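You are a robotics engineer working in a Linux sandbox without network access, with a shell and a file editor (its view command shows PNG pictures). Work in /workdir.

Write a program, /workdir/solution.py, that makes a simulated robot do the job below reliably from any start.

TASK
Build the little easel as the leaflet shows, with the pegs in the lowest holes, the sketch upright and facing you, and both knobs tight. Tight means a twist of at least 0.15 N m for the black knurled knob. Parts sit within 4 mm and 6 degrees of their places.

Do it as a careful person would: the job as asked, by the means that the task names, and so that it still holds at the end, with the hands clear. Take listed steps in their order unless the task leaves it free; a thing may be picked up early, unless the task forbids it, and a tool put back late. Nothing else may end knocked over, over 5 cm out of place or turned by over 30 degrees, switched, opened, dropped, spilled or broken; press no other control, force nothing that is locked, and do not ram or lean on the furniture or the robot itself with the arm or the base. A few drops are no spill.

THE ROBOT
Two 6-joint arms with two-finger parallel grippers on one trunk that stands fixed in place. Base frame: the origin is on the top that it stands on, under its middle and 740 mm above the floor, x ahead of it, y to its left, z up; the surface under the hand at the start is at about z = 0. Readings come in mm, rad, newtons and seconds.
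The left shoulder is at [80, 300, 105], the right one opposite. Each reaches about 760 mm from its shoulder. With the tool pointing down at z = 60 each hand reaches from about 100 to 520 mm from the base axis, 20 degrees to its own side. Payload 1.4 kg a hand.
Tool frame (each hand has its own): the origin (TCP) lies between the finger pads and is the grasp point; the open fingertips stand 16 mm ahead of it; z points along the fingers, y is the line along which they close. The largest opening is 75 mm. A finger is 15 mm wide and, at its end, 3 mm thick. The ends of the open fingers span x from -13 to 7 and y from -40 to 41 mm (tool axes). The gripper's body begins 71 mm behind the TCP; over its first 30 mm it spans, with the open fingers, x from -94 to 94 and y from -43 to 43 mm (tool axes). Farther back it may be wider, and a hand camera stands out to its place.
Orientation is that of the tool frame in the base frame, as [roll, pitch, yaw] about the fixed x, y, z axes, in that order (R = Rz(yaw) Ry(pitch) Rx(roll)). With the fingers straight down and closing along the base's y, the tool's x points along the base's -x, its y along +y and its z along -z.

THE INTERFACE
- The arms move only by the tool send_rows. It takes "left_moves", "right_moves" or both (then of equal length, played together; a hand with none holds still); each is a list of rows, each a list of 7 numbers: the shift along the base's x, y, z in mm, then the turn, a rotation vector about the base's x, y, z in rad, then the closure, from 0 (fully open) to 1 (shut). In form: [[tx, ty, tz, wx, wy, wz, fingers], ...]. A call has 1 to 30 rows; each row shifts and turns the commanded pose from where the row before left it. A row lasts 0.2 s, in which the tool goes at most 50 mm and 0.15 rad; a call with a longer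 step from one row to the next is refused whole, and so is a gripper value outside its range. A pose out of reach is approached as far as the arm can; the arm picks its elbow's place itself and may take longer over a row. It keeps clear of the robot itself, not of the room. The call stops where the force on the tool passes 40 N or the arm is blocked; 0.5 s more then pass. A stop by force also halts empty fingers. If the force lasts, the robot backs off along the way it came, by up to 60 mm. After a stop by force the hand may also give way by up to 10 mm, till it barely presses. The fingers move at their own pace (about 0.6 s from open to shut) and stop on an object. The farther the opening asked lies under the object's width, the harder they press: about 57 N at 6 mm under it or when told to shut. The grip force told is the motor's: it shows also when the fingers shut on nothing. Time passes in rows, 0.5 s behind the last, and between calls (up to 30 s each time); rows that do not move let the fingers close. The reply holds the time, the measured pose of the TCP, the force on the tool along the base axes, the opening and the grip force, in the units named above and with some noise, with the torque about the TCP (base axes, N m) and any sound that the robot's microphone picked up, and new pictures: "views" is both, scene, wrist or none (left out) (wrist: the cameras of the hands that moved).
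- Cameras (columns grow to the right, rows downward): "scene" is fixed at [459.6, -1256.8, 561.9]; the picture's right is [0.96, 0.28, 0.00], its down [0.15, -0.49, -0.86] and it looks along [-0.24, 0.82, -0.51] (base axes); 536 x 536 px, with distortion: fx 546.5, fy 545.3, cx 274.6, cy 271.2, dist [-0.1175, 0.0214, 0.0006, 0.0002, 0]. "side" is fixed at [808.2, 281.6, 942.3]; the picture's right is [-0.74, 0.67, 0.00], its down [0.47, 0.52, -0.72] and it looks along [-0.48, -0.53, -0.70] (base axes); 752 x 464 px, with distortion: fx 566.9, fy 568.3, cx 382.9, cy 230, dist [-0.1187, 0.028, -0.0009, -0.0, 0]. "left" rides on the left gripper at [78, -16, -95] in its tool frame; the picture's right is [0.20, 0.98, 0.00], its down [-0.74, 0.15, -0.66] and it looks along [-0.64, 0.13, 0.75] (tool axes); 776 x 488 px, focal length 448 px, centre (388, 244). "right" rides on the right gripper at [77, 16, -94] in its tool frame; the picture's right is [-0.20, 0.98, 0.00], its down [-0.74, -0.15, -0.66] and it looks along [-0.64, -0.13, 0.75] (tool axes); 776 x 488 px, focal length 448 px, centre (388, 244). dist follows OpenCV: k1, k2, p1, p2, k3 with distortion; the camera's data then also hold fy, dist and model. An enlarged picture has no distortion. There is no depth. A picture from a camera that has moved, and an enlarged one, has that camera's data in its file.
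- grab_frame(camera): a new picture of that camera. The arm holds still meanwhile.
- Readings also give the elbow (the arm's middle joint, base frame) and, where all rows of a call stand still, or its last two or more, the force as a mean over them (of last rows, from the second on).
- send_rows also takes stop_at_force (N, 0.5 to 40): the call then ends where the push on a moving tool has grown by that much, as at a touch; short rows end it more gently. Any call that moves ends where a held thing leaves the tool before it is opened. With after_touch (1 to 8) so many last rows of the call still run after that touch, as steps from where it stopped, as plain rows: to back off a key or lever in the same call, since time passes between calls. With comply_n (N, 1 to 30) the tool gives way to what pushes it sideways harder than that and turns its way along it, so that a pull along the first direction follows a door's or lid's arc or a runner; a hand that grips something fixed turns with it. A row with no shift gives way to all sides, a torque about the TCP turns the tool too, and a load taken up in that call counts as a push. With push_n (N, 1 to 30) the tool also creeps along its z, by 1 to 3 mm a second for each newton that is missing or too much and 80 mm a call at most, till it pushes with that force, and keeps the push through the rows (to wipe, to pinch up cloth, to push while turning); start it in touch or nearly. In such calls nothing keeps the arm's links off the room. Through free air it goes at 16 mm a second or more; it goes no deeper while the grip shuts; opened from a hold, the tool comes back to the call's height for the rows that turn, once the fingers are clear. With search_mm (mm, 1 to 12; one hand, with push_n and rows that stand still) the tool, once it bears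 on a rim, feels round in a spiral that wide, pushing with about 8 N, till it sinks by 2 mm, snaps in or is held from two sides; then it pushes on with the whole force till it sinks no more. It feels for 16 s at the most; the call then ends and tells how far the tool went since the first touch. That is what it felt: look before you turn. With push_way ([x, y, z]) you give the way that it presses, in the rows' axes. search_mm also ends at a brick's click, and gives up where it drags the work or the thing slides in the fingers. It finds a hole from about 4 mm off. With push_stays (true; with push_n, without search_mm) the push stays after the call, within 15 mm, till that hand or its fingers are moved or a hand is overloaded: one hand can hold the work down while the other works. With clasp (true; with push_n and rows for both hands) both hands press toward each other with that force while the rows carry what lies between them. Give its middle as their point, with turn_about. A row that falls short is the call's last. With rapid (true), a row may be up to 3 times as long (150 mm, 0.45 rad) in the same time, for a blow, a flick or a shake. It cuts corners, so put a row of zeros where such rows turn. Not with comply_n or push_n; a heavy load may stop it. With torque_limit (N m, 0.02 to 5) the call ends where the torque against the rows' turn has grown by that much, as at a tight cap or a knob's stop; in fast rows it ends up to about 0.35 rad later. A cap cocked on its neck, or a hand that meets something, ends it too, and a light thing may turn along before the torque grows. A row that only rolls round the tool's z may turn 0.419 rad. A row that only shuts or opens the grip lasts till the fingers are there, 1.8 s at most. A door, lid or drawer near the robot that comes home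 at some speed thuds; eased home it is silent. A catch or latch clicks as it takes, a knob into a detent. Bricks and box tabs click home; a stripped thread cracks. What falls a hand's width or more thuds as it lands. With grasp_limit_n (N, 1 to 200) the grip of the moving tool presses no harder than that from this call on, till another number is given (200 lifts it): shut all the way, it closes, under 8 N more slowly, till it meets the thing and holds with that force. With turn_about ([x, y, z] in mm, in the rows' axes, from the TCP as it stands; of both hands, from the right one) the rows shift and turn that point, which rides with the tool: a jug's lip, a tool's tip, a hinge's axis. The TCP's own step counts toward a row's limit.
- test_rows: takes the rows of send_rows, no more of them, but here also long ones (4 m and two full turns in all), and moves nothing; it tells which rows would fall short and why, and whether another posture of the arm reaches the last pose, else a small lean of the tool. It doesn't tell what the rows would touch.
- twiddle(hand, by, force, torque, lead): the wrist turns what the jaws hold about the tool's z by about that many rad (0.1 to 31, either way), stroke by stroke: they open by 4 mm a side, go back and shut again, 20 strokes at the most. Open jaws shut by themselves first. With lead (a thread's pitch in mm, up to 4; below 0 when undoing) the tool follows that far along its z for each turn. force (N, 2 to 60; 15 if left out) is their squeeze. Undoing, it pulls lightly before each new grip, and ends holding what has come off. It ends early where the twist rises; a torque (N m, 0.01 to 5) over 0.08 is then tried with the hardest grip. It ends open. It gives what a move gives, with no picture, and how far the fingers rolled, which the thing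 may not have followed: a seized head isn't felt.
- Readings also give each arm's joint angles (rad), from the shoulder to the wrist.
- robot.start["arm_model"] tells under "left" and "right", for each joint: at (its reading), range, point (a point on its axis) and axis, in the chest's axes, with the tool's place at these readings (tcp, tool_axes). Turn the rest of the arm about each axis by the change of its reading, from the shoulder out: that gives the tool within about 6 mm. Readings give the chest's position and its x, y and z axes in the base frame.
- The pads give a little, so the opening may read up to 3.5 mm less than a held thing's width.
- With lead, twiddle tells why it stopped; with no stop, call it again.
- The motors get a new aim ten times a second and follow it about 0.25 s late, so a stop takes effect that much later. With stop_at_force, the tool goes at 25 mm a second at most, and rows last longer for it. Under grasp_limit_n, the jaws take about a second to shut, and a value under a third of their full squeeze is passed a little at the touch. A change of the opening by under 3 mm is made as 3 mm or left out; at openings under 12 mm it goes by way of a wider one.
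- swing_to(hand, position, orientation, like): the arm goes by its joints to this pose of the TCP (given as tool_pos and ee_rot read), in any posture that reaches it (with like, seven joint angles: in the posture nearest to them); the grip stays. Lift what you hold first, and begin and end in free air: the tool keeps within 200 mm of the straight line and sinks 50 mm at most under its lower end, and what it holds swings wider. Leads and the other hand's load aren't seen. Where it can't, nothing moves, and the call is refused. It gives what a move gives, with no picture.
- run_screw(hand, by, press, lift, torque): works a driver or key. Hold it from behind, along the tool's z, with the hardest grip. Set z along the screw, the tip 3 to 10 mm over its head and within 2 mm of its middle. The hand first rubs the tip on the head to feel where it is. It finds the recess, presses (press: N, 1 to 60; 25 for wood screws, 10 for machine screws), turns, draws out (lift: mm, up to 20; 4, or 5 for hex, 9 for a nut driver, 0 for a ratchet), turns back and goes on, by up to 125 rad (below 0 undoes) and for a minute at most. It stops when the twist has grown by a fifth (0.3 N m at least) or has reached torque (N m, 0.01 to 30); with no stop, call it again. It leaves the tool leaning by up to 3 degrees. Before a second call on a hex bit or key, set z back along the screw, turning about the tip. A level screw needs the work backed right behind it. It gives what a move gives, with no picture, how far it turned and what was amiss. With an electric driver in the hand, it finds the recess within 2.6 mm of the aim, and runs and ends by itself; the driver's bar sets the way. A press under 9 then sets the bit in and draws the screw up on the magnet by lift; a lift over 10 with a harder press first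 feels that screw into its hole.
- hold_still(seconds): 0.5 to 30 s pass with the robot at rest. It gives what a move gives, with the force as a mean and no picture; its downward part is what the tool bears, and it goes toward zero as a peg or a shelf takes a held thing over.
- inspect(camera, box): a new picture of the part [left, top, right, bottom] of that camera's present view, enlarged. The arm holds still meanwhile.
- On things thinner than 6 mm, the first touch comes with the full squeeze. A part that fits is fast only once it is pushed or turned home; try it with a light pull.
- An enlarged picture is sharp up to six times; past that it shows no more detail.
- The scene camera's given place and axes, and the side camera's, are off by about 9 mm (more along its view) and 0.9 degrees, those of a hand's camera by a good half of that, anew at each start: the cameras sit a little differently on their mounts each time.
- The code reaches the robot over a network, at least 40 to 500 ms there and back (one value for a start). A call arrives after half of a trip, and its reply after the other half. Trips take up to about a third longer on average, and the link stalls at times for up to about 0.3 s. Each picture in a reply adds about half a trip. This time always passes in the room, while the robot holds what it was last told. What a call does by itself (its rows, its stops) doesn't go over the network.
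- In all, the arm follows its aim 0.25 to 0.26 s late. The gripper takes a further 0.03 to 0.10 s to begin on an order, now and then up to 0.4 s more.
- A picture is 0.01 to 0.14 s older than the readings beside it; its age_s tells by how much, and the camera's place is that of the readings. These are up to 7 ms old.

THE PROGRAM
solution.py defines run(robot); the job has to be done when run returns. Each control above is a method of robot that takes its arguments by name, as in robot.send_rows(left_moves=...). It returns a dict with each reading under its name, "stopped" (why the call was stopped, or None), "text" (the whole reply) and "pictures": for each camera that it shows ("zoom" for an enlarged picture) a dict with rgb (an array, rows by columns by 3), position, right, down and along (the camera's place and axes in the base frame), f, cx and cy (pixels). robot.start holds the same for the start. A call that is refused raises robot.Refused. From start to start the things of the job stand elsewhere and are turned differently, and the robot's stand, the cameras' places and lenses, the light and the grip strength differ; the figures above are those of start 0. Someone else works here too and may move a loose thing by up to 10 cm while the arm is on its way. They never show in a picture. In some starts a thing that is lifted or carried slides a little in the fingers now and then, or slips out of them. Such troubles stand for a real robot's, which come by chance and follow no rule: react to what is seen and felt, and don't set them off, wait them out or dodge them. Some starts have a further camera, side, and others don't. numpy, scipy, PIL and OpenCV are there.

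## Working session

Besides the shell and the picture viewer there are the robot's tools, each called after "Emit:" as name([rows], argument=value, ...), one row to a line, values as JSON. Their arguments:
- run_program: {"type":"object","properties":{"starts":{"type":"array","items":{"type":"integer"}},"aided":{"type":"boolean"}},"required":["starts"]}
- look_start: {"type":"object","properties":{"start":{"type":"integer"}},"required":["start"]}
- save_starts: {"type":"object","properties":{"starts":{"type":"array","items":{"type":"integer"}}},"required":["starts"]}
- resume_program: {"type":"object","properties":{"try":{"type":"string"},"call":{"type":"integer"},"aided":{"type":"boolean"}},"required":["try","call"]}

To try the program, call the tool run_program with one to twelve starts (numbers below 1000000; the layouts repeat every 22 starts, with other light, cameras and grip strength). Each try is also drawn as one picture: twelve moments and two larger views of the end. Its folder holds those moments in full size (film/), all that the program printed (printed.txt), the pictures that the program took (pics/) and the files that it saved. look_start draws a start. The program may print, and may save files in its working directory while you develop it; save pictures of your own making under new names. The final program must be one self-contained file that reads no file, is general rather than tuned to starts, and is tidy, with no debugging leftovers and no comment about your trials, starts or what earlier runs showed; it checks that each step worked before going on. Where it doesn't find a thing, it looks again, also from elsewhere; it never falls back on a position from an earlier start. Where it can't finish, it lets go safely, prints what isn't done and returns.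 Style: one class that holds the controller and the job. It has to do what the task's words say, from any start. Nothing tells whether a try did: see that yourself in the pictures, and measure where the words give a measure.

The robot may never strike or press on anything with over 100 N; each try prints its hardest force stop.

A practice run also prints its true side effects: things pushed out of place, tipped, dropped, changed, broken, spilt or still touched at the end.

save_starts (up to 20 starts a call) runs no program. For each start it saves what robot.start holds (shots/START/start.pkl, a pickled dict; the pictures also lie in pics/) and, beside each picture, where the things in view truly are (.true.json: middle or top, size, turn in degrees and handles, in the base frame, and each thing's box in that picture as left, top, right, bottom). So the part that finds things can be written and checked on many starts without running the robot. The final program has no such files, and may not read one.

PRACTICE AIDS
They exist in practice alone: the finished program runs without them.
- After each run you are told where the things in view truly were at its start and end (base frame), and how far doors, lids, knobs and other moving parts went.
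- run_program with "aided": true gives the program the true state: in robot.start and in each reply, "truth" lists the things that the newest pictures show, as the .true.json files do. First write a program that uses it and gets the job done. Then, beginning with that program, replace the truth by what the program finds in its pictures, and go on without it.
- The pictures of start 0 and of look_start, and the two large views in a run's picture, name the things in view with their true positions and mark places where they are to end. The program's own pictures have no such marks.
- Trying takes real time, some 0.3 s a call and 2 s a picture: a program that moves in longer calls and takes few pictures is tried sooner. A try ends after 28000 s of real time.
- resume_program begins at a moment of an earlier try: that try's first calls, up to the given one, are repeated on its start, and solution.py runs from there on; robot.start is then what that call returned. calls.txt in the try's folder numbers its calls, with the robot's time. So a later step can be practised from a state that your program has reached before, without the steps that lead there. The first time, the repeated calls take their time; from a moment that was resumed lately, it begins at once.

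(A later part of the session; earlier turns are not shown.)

```bash
cd /workdir && cat devk.py fake.py fk2.py sm.sh ed.py ck.py ov.py
```

```text
import sys,os,pickle,signal,time,copy
from core import *
from show import draw
np.set_printoptions(precision=2,suppress=True,linewidth=200)
def watchdog(sec):
    def h(*a): print('WATCHDOG'); raise SystemExit('watchdog')
    signal.signal(signal.SIGALRM,h); signal.alarm(sec)
class Proxy:
    """Counts and logs calls, keeps the newest truth."""
    def __init__(s,robot,n=0):
        s._r=robot; s.start=robot.start; s.Refused=robot.Refused; s.n=n; s.truth={}; s.t0=time.time(); s.time=robot.start.get('time_s',0)
        s.f=open('log.txt','w'); s.raw=open('raw.pkl','wb'); s.spent={}; s.take(robot.start)
    def take(s,r):
        if r.get('truth'): s.last_truth=r['truth']
    def log(s,*a): print(*a,file=s.f,flush=True)
    def __getattr__(s,name):
        fn=getattr(s._r,name)
        def call(**kw):
            t0=time.time(); r=fn(**kw); s.n+=1; s.take(r); s.time=r.get('time_s',s.time); s.last=r; s.spent[name]=s.spent.get(name,0)+time.time()-t0
            pickle.dump((s.n,name,kw,{k:v for k,v in r.items() if k not in('pictures','truth','text')}),s.raw); s.raw.flush()
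            if name=='send_rows':
                for h in ['right']:
                    if h+'_moves' in kw:
                        m=np.array(kw[h+'_moves']); o={k:(np.round(v,2).tolist() if not isinstance(v,(str,bool)) else v) for k,v in kw.items() if 'moves' not in k}
                        s.log(f'#{s.n} t{s.time:.0f} {h[0]} {len(m)}r',m[:,:3].sum(0).round(1),np.degrees(m[:,3:6].sum(0)).round(1),'c%.2f'%m[-1,6],o or '','->',np.array(r[h+'_tool_pos']),'F',np.array(r[h+'_force']),'T',np.array(r[h+'_ft_torque']),'w',r[h+'_gripper_width'],'g',r[h+'_grasp_force'],r['stopped'] or '')
                extra=[l for l in r['text'].split('\n') if not l.startswith(('left_','right_','time_s','chest','left joints','right joints')) and l.strip()]
                if extra: s.log('   TEXT',' | '.join(extra)[:400])
            else: s.log(f'#{s.n}',name,kw)
            return r
        return call
TRUE={'easel plinth':'plinth','easel upright':'upright','easel brace':'brace','ledge peg':'peg','dust trough':'trough','easel ledge':'ledge','cornfield sketch':'sketch','dark clamp bar':'clamp','easel top rail':'rail','black knurled knob':'knob'}
def centre(k):
    w=WIRES[k]; c=(w.min(0)+w.max(0))/2
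    if k=='plinth': c[2]=14
    return c
def true_poses(things):
    out={};cnt={}
    for t in things:
        k=TRUE.get(t['name'])
        if k in(None,'brace','peg'): continue
        c=t['centre']; T=flat(c[0],c[1],t['yaw']-90)
        if k=='upright': T=T@LYING
        else: T=T@shift(-centre(k)[0])
        if k=='sketch': k='holder'
        if k in('upright','knob'): cnt[k]=cnt.get(k,0)+1; k=f'{k} {cnt[k]}'
        out[k]=T
    return out
class DevMix:
    def trace(s,view,name,found):
        T=s.relation(view['camera'],name)[0]; k=kind(name)
        d=untwist(inv(T@frame(centre(k)))@found['pose']@frame(centre(k)))
        s.robot.log(f"   see {view['camera']} {name}: share {found['share']:.2f} n {found['pieces']} odds {found.get('odds',0):.1f} d",d[:3].round(1),np.degrees(d[3:]).round(1))
        os.makedirs('obs',exist_ok=True)
        if 'im' not in view: view['im']=view['rgb'].copy(); view['id']=f"{s.robot.n:04d}_{view['camera']}"; cv2.imwrite(f"obs/{view['id']}.png",view['rgb'][:,:,::-1])
        H=s.relation(view['camera'],name)[1]
        with open('obs/obs.pkl','ab') as f: pickle.dump(dict(id=view['id'],f=view['f'],centre=view['centre'],pose=view['pose'],name=name,guess=T,cover=H@s.cover@H.T,found=found,parent=s.parent[name],screens=[p.astype('f4') for p in s.screens(view['camera'],[name])]),f)
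        draw(view,[(SHAPES[k],found['pose'],s.screens(view['camera'],[name]))],view['im'],(255,0,0) if found['share']>.55 else (255,255,0))
        os.makedirs('ov',exist_ok=True); cv2.imwrite(f"ov/{s.robot.n:04d}_{view['camera']}.jpg",view['im'][:,:,::-1])
    def log(s,*a): s.robot.log(*a)
    def say(s,*a): print(*a); s.robot.log('==',*a)
    def from_truth(s):
        for k,T in true_poses(s.robot.last_truth).items(): s.believe(k,None,T,spread([3,3,.3],[.1,.1,2])); s.lost.pop(k)
    def check(s,names=None):
        """true places in the true plinth's frame, and the estimates' errors there"""
        out=[]; P=s.pose('plinth'); pl=[t for t in s.robot.last_truth if t['name']=='easel plinth']
        Q=true_poses(pl)['plinth'] if pl else P
        for n in names or s.known():
            k=kind(n); c=apply(s.pose(n),centre(k)); ts=[t for t in s.robot.last_truth if TRUE.get(t['name'])==k]
            if ts:
                t=min(ts,key=lambda t:np.linalg.norm(c-t['centre'])); loc=apply(inv(Q),t['centre'])
                out.append(f"{n} err{(c-t['centre']).round(1)}" if n=='plinth' else f"{n} TRUE{loc.round(1)} err{(apply(inv(P),c)-loc).round(1)} yaw{wrap(t['yaw']-90-heading(Q)):.0f} tilt{t['tilt']}")
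        s.say('; '.join(out))
    def save(s,tag):
        d={k:v for k,v in s.__dict__.items() if k!='robot'}
        pickle.dump((s.robot.n,d),open(f'ck_{tag}.pkl','wb')); s.say(f'CK {tag} call {s.robot.n} t {s.robot.time:.0f} real {time.time()-s.robot.t0:.0f} '+' '.join(f'{k[:4]} {v:.0f}' for k,v in s.robot.spent.items()))
    @classmethod
    def restore(cls,robot,path):
        n,d=pickle.load(open(path,'rb')); s=cls.__new__(cls); s.__dict__.update(d); s.robot=Proxy(robot,n); s.note(robot.start); return s

def observations(run):
    out=[];views={}
    with open(f'{run}/obs/obs.pkl','rb') as f:
        while f.peek(1): out.append(pickle.load(f)|{'run':run})
    return out
def view_of(o):
    C=o['pose']; return make_view(dict(rgb=cv2.imread(f"{o['run']}/obs/{o['id']}.png")[:,:,::-1],f=o['f'],cx=o['centre'][0]+.5,cy=o['centre'][1]+.5,position=C[:3,3],right=C[:3,0],down=C[:3,1],along=C[:3,2]))
"""Kinematics-only stand-in for the robot, to test planning code offline."""
from devk import *
class Fake:
    class Refused(Exception): pass
    def __init__(s,k):
        import json
        s.start=pickle.load(open(f'/workdir/shots/{k}/start.pkl','rb')); th={}
        for c in('scene','side','right','left'):
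            f=f'/workdir/shots/{k}/pics/000_{c}.true.json'
            if os.path.exists(f):
                for t in json.load(open(f))['things']: th[t['name'],tuple(t['centre'])]=t
        s.start['truth']=list(th.values()); s.r={k:v for k,v in s.start.items() if k not in('pictures','truth')}; s.r['text']=''
        s.T={h:frame(s.r[h+'_tool_pos'],Rotation.from_euler('xyz',s.r[h+'_ee_rot']).as_matrix()) for h in ['right']}; s.rows=0; s.pics=0
    def send_rows(s,**kw):
        for h in ['right']:
            rows=kw.get(h+'_moves',[]); assert len(rows)<=30
            for r in rows:
                assert np.linalg.norm(r[:3])<=50 and np.linalg.norm(r[3:6])<=.15,r
                s.T[h]=frame(s.T[h][:3,3]+r[:3],rot(r[3:6])@s.T[h][:3,:3]); s.r[h+'_gripper_width']=75*(1-r[6]); s.rows+=1
            s.r[h+'_tool_pos']=s.T[h][:3,3].round(1).tolist(); s.r[h+'_ee_rot']=Rotation.from_matrix(s.T[h][:3,:3]).as_euler('xyz').tolist()
        return dict(s.r)
    def grab_frame(s,camera,name=None):
        p=dict(s.start['pictures'][camera]); s.pics+=1
        if camera=='right':
            C=s.T[camera]@MOUNT; p.update(position=C[:3,3],right=C[:3,0],down=C[:3,1],along=C[:3,2],rgb=np.full_like(p['rgb'],100))
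        return {'pictures':{name or camera:p},'stopped':None,'text':''}
    def inspect(s,camera,box): return s.grab_frame(camera,'zoom')
if __name__=='__main__':
    import solution
    os.makedirs('/tmp/fk',exist_ok=True); os.chdir('/tmp/fk')
    for k in sys.argv[1:]:
        f=Fake(int(k)); t=time.time(); solution.run(f); print('start',k,'rows',f.rows,'pics',f.pics,'cpu %.0f'%(time.time()-t))
"""Offline run with perfect seeing and gripping."""
from fake import *
import job,drv,traceback
J=job.Job
TRUTH=pickle.load(open('/workdir/truth.pkl','rb'))
J.study=lambda s,view,names:{n:1 for n in names}
J.orient=lambda s,v:None
def shut(s,name,w): s.grip(w)
J.shut=shut
def locate(s):
    if s.lost:
        s.robot.last_truth=TRUTH[int(k)%22]; s.from_truth(); assert list(s.lost)==['leaflet'],s.lost; s.lost.clear(); H=s.pose('holder'); s.lay('leaflet',H@flat(-240,-625,0) if abs(heading(H))<20 else flat(295,-582,45),5,2)
J.locate=locate
def stroke(s,name,G,start,end,pace,old=J.stroke):
    s.spread_to(30); s.spread_to=lambda w:None
    try: old(s,name,G,start,end,pace)
    finally: del s.spread_to
    return s.off_seat(name)[2]<-6.4
J.stroke=stroke
DevMix.check=lambda s,n=None:None
DevMix.save=lambda s,t:s.log('CK',t,s.robot._r.rows,s.robot._r.pics,'%.0f'%(time.time()-s.robot.t0))
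for k in sys.argv[1:]:
    os.makedirs(f'/tmp/fk/{k}',exist_ok=True); os.chdir(f'/tmp/fk/{k}')
    f=Fake(int(k)); t=time.time(); drv.LIMIT=500; drv.run(f)
    print('start',k,'rows',f.rows,'pics',f.pics,'cpu %.0f'%(time.time()-t),flush=True)
#!/bin/bash
grep -n "^SAY\|^== [a-z]\|^slide\|MEND\|^shove\|^stroke\|^led in" runs/$1/log.txt | sed -E 's/ +/ /g; s/\[ /[/g; s/\[.secure.*//' | cut -c1-${2:-110}
def sub(f,a,b):
    s=open(f).read(); assert s.count(a)==1,(f,s.count(a),a); open(f,'w').write(s.replace(a,b))
def swap(f,start,end,new):
    """replace from the line starting with `start` up to (not including) the one starting with `end`"""
    s=open(f).read(); assert s.count(start)==1,(f,start,s.count(start)); i=s.index(start); j=s.index(end,i+len(start)) if end else len(s)
    open(f,'w').write(s[:i]+new+s[j:])
import sys; args=sys.argv[1:]; sys.argv=sys.argv[:1]
from fake import *
import drv
from job import *
os.chdir('/tmp/fk')
def ck(run,tag):
    n,d=pickle.load(open(f'/workdir/runs/{run}/ck_{tag}.pkl','rb')); b=drv.B.__new__(drv.B); b.__dict__.update(d)
    f=Fake(0); f.T['right']=b.reading; b.robot=Proxy(f); return b
def raw(run):
    out={}
    with open(f'/workdir/runs/{run}/raw.pkl','rb') as f:
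        while f.peek(1): r=pickle.load(f); out[r[0]]=r[1:]
    return out
def reading(r): return frame(r['right_tool_pos'],Rotation.from_euler('xyz',r['right_ee_rot']).as_matrix())
def nearest(b,q,skip,width):
    out=[]
    F=chain(q)
    for n in PARTS:
        if n in skip or b.rides(n,'hand'): continue
        sol=moved(SHAPES[kind(n)]['solids'],b.pose(n))
        for i,(link,side,_,pts) in enumerate(ARM):
            P=apply(F[link],pts+Y*side*width/2); d=min((s[:,:3]@P.T-s[:,3:]).max(0).min() for s in sol); out.append((round(d,1),n,i))
    return sorted(out)[:4]
import sys,glob,cv2
from show import grid
run=sys.argv[1]; a,b=int(sys.argv[2]),int(sys.argv[3]); cols=int(sys.argv[4]) if len(sys.argv)>4 else 3
fs=[f for f in sorted(glob.glob(f'/workdir/runs/{run}/ov/*.jpg')) if a<=int(f.split('/')[-1][:4])<=b]
if len(sys.argv)>5: fs=[f for f in fs if any(k in f.split('/')[-1] for k in sys.argv[5].split(','))]
grid([cv2.imread(f)[:,:,::-1] for f in fs],cols,scale=min(1,1560/776/cols),labels=[f.split('/')[-1][:-4] for f in fs]); print(len(fs))
```

```bash
cd /workdir && for r in 025_start25 025_start27; do echo == $r; grep -n "TRUE" runs/$r/log.txt | tail -12 | cut -c1-200; n=$(grep -n "STEP face" runs/$r/log.txt | head -1 | cut -d: -f1); tail -n +$n runs/$r/log.txt | grep -v "see \|TEXT" | cut -c1-190 | head -40; done
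```

```text
== 025_start25
1065:== upright 1 TRUE[  0.5 -60.2 121. ] err[-0.6  0.1  0.8] yaw-180 tilt0
1188:== upright 2 TRUE[ -0.   60.1 121. ] err[-0.2 -0.2  0.8] yaw-180 tilt0
1417:== brace 1 TRUE[-35.  -60.5  39. ] err[-0.1  0.1  0.5] yaw0 tilt0
1618:== brace 2 TRUE[-35.7  60.   39. ] err[ 0.6 -0.2  0.6] yaw0 tilt0
1801:== peg 1 TRUE[  7.8 -59.   70. ] err[-1.  -0.9 -0.2] yaw4 tilt91
1965:== peg 2 TRUE[ 6.9 60.4 70. ] err[ 0.2 -0.1 -0.4] yaw7 tilt92
2164:== ledge TRUE[ 9.4  0.6 90. ] err[-0.1 -0.5  0.3] yaw1 tilt1
2297:== sketch TRUE[ 22.6   1.4 137. ] err[-3.6 -0.5 -1.6] yaw0 tilt2
2474:== clamp TRUE[  9.6  -0.4 188. ] err[-1.  -1.   0.7] yaw0 tilt3
2603:== rail TRUE[  2.    2.1 222. ] err[-1.2 -0.8  0.6] yaw-179 tilt1
2799:== knob 2 TRUE[  1.9  60.4 243. ] err[-0.4 -0.3  0.5] yaw75 tilt0
2983:== knob 1 TRUE[  1.9 -60.3 243. ] err[-1.2  0.4  0.3] yaw66 tilt0
STEP face
shove [-70  82  14] 13 114.4494174432777
#675 t1191 r 15r [ 157.8   52.3 -240.3] [-37.1   6.8  17.4] c1.00  -> [ 437.6 -189.4   38.1] F [-0.2 -0.6  3.2] T [ 0.07  0.07 -0.04] w 0.0 g 39.6 
#676 grab_frame {'camera': 'right'}
#677 t1193 r 5r [ 18.3 -13.  -14.9] [-0.2  0.2  0.7] c1.00  -> [ 456.2 -204.2   25.4] F [-0.4  1.7  1.9] T [-0.04 -0.01 -0.08] w 0.0 g 39.9 
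#678 t1195 r 3r [ 0.   1.3 -1.8] [0.8 0.6 0.1] c1.00  -> [ 458.4 -202.3   23.7] F [-4.8 -3.4  0.6] T [-0.02 -0.11 -0.05] w 0.0 g 39.2 
#679 t1201 r 30r [ -32.2 -146.7   26.6] [ -0.8   0.4 -60.2] c1.00  -> [ 426.6 -350.8   47.6] F [-7.4 -2.7  0.1] T [-0.07 -0.06  0.08] w 0.0 g 39.8 
#680 t1202 r 2r [0. 0. 0.] [0. 0. 0.] c1.00  -> [ 424.9 -350.9   48.2] F [-6.7 -3.3  0.4] T [-0.06 -0.05  0.1 ] w 0.0 g 39.6 
#681 inspect {'camera': 'scene', 'box': [273, 232, 377, 337]}
#682 grab_frame {'camera': 'right'}
   wider trough 1 0.9
shove [ 83 -82  14] 11 77.70931232925432
#683 t1214 r 30r [-216.6  -65.3   78.9] [ 46.3 -28.9  25.9] c1.00  -> [ 204.3 -416.1  128.3] F [ 0.4 -0.4  1.6] T [-0.01  0.1  -0.04] w 0.0 g 39.6 
#684 t1215 r 8r [-35.   80.8 -80.1] [20.4 -7.6  3.2] c1.00  -> [ 185.  -372.5   78. ] F [ 2.4 -2.3  0.7] T [0.01 0.14 0.  ] w 0.0 g 39.9 
#685 grab_frame {'camera': 'right'}
#686 t1217 r 10r [  1.9  48.6 -52.2] [ 7.8 -5.7 -0. ] c1.00  -> [ 185.6 -372.8   77.5] F [ 3.1 -2.6  1.4] T [ 0.    0.1  -0.03] w 0.0 g 39.7 
#687 t1218 r 6r [  1.7  36.6 -38.6] [ 5.9 -4.2 -0. ] c1.00  -> [ 185.6 -372.8   77.5] F [ 2.  -2.1  1.3] T [-0.04  0.11 -0.04] w 0.0 g 39.5 
#688 t1219 r 30r [124.4 141.1 -36.8] [  5.4  -4.7 -49.8] c1.00  -> [ 185.6 -372.7   77.4] F [ 2.6 -1.9  0.8] T [ 0.    0.08 -0.03] w 0.0 g 40.2 
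#689 t1220 r 4r [-14.9   2.   13.1] [-0.  0. -0.] c1.00  -> [ 173.1 -371.9   88.8] F [ 1.6 -0.6 -0.8] T [-0.01  0.01 -0.07] w 0.0 g 40.0 
#690 inspect {'camera': 'scene', 'box': [289, 223, 433, 366]}
   wider plinth 2 74.5
#691 grab_frame {'camera': 'right'}
shove [ 83 -82  14] 11 77.71411215460614
#692 t1226 r 5r [  2.9  35.2 -41.8] [ 7.6 -2.9  1.6] c1.00  -> [ 172.9 -371.    88.8] F [ 2.6 -2.9  0.3] T [-0.01 -0.02 -0.02] w 0.0 g 39.8 
#693 grab_frame {'camera': 'right'}
#694 t1227 r 11r [ 14.3  47.6 -62.7] [ 7.6 -2.7  1.6] c1.00  -> [ 172.8 -370.9   88.7] F [ 1.7 -1.2  0.9] T [-0.02 -0.02 -0.02] w 0.0 g 39.9 
#695 t1228 r 6r [ 11.3  35.6 -46.8] [ 5.7 -2.   1.2] c1.00  -> [ 172.8 -370.9   88.7] F [ 1.9 -1.7  0.5] T [ 0.02  0.04 -0.04] w 0.0 g 39.8 
#696 t1229 r 30r [144.4 138.1 -53.9] [  5.2  -1.7 -48.2] c1.00  -> [ 172.8 -370.9   88.7] F [ 1.2 -1.9  0.2] T [-0.02  0.03 -0.02] w 0.0 g 40.0 
#697 t1231 r 5r [-21.7   2.2  20. ] [-0.  0. -0.] c1.00  -> [ 153.1 -368.5  106.8] F [ 1.4  0.2 -2. ] T [-0.01 -0.07 -0.04] w 0.0 g 39.8 
#698 inspect {'camera': 'scene', 'box': [289, 223, 432, 366]}
#699 grab_frame {'camera': 'right'}
shove [ -54 -100   14] 5 20.43247627484709
#700 t1248 r 30r [341.9 130.2  64.1] [-84.8   8.1  41.8] c1.00  -> [ 491.7 -235.2  172.9] F [-0.8 -0.7  1.1] T [0.07 0.   0.06] w 0.0 g 40.2 
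#701 t1250 r 10r [ -23.5  -15.4 -134.2] [-18.2  17.7  -0.2] c1.00  -> [ 468.4 -251.9   38.5] F [0.1 0.4 1.9] T [0.07 0.12 0.01] w 0.0 g 39.9 
#702 grab_frame {'camera': 'right'}
#703 t1254 r 5r [ 10.9 -22.2 -15.4] [-0.4 -0.6  0.2] c1.00  -> [ 478.1 -272.9   21.7] F [-1.3  0.1  0.5] T [0.12 0.04 0.  ] w 0.0 g 39.8 
#704 t1255 r 3r [ 0.7 -1.6  0.7] [-0.   0.2  0.1] c1.00  -> [ 481.  -274.8   23.2] F [-5.6 -3.2  1.2] T [ 0.12 -0.06 -0.01] w 0.0 g 40.2 
#705 t1258 r 16r [  0.9 -36.   24.5] [ -0.5   0.7 -19.7] c1.00  -> [ 478.1 -349.5   32.2] F [-3.4 -0.9  4.2] T [ 0.01  0.   -0.03] w 0.0 g 39.8 stopped in row 11 (right hand): the arm was bl
#706 inspect {'camera': 'scene', 'box': [269, 230, 417, 378]}
#707 grab_frame {'camera': 'right'}
== 025_start27
640:== upright 1 TRUE[  0.4 -61.1 121. ] err[-0.2  1.   1.1] yaw-180 tilt0
762:== upright 2 TRUE[  0.   59.1 121. ] err[-0.2  0.9  0.8] yaw-180 tilt0
906:== brace 1 TRUE[-34.8 -60.2  39. ] err[-0.4 -0.2  0.6] yaw0 tilt0
1075:== brace 2 TRUE[-36.   60.6  39. ] err[ 0.8 -0.7  0.6] yaw0 tilt0
1253:== peg 1 TRUE[  6.6 -61.   70. ] err[-0.2  0.7 -0.3] yaw2 tilt91
1487:== peg 2 TRUE[ 6.5 60.  70. ] err[-0.2  0.2 -0.6] yaw4 tilt91
1777:== ledge TRUE[ 9.5  0.  90. ] err[-0.1  0.3  0.3] yaw0 tilt1
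2052:== sketch TRUE[ 22.5  -1.  137. ] err[-0.7  0.4  0.1] yaw0 tilt2
2230:== clamp TRUE[ 10.5  -1.  188. ] err[-1.1  0.2  0.9] yaw0 tilt3
2378:== rail TRUE[  0.5   1.  222. ] err[-1.1  0.3  0.7] yaw-179 tilt0
2552:== knob 2 TRUE[  1.5  62.  243. ] err[-1.9 -0.3  0.5] yaw16 tilt1
2845:== knob 1 TRUE[  1.5 -61.  243. ] err[-0.9  0.5  0.7] yaw30 tilt0
STEP face
shove [-70  82  14] 13 118.80088916974432
#748 t1469 r 14r [ 150.9   80.8 -235.8] [-3.5  8.8 -2.9] c1.00  -> [ 460.1 -115.9   49.6] F [-1.7 -0.1  3.1] T [-0.08  0.   -0.02] w 0.0 g 43.0 
#749 grab_frame {'camera': 'right'}
#750 t1472 r 5r [ 10.   -8.5 -23.8] [0.8 0.5 0.7] c1.00  -> [ 469.2 -125.3   25.3] F [-1.1  0.1  2.1] T [-0.1   0.01 -0.06] w 0.0 g 42.8 
#751 t1479 r 30r [  10.6 -161.4   32.6] [  0.9   1.  -59.6] c1.00  -> [ 480.9 -282.6   56.8] F [-9.5 -3.  -1.3] T [ 0.06 -0.01  0.03] w 0.0 g 43.2 
#752 t1480 r 2r [0. 0. 0.] [0. 0. 0.] c1.00  -> [ 479.8 -283.1   57.3] F [-8.4 -2.2 -2.6] T [ 0.06 -0.07  0.04] w 0.0 g 43.2 
#753 inspect {'camera': 'scene', 'box': [177, 191, 326, 340]}
#754 grab_frame {'camera': 'right'}
shove [ -54 -100   14] 13 79.61143589007497
#755 t1492 r 30r [-173.2  125.7  -23.4] [-46.3  17.2 119.5] c1.00  -> [ 305.9 -159.4   30.9] F [-0.5  1.4  1.8] T [0.07 0.09 0.02] w 0.0 g 43.0 
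#756 grab_frame {'camera': 'right'}
#757 t1495 r 5r [22.4 -5.8 -8.3] [ 0.1 -0.5  0. ] c1.00  -> [ 329.7 -167.3   26.7] F [-0.8  0.1  3.2] T [-0.06 -0.03 -0.05] w 0.0 g 43.3 
#758 t1497 r 3r [-1.   1.5 -2.7] [0.3 0.6 0.3] c1.00  -> [ 328.9 -165.5   23.1] F [-1.   0.   2.6] T [-0.07 -0.02 -0.04] w 0.0 g 43.5 
#759 t1504 r 30r [ 150.6 -115.2   21.5] [  0.7   1.1 -60.3] c1.00  -> [ 483.5 -279.5   45.1] F [-10.2  -6.    1.3] T [-0.03 -0.05  0.09] w 0.0 g 42.5 
#760 t1505 r 2r [0. 0. 0.] [0. 0. 0.] c1.00  -> [ 481.3 -279.9   45.5] F [-4.  -2.9  0. ] T [-0.07 -0.08  0.08] w 0.0 g 43.4 
#761 inspect {'camera': 'scene', 'box': [236, 227, 360, 350]}
#762 grab_frame {'camera': 'right'}
   wider ledge 1 6.6
shove [ -54 -100   14] 9 28.665783706665138
#763 t1514 r 7r [ -6.7 -27.5  -1.6] [ 13.7 -11.3   3.9] c1.00  -> [ 471.8 -306.    40.9] F [ 5.6  3.2 -0.1] T [-0.07  0.03 -0.06] w 0.0 g 43.0 
#764 grab_frame {'camera': 'right'}
#765 t1518 r 5r [  9.1 -21.8 -14.3] [ 0.3 -0.9  0.5] c1.00  -> [ 478.  -322.5   25.6] F [3.5 5.9 2.8] T [-0.04  0.25 -0.38] w 0.0 g 42.8 
#766 t1520 r 3r [ 1.9 -4.4  1.2] [-1.2 -0.3  0.1] c1.00  -> [ 478.3 -323.8   24.4] F [0.3 7.2 4. ] T [ 0.09  0.44 -0.54] w 0.0 g 43.5 
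#767 t1525 r 25r [   2.3 -119.6   29.5] [ -1.1  -0.1 -39.9] c1.00  -> [ 490.4 -458.5   61.2] F [-15.3  -2.1   3.9] T [ 0.06 -0.19  0.04] w 0.0 g 43.1 
#768 inspect {'camera': 'scene', 'box': [205, 234, 365, 395]}
   wider upright 1 1 8.9
#769 grab_frame {'camera': 'right'}
== plinth err[-65.2 -77.5  -0.3]
== CK face0 call 769 t 1525 real 3008 send 1890 grab 409 insp 387
STEP tighten knob 2
#770 t1544 r 30r [-219.1 -170.3  268.6] [-19.9 -59.4  76.9] c0.41  -> [ 261.1 -627.1  319.8] F [ 0.5 -5.3  5.7] T [ 0.    0.07 -0.11] w 43.9 g 0.1 
#771 t1546 r 12r [-35.6 101.4 -41.3] [22.8  0.5  3.1] c0.41  -> [ 238.6 -570.1  303.8] F [-1.3 -4.7  4.3] T [-0.11  0.03 -0.01] w 43.9 g 0.0 
#772 grab_frame {'camera': 'right'}
SAY setback: the knob 2 does not show as it should ['tighten', 'tighten', 'reach', 'expect']
RECOVER
#773 t1550 r 2r [0. 0. 0.] [0. 0. 0.] c0.41  -> [ 238.7 -569.7  303.7] F [-2.3 -4.   2.6] T [-0.11  0.05  0.01] w 43.9 g 0.0 
#774 t1552 r 1r [0. 0. 0.] [0. 0. 0.] c0.31 {'grasp_limit_n': 200} -> [ 238.5 -570.1  303.5] F [-0.3  0.1  0.9] T [0.   0.   0.01] w 51.9 g 0.1 
#775 t1559 r 30r [-44.9  17.6 -65.3] [124.4  -8.3 -73. ] c1.00  -> [ 193.4 -549.5  236.8] F [-0.6 -3.2  2.3] T [-0.01  0.06  0.01] w 0.0 g 42.9 
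#776 t1561 r 20r [-28.    4.1 -76.3] [ 84.  -10.4 -42.6] c1.00  -> [ 185.4 -556.2  225.9] F [ 2.5 -0.3  7.4] T [-0.16  0.23 -0.05] w 0.0 g 43.4 stopped in row 6 (right hand): the arm was blo
```

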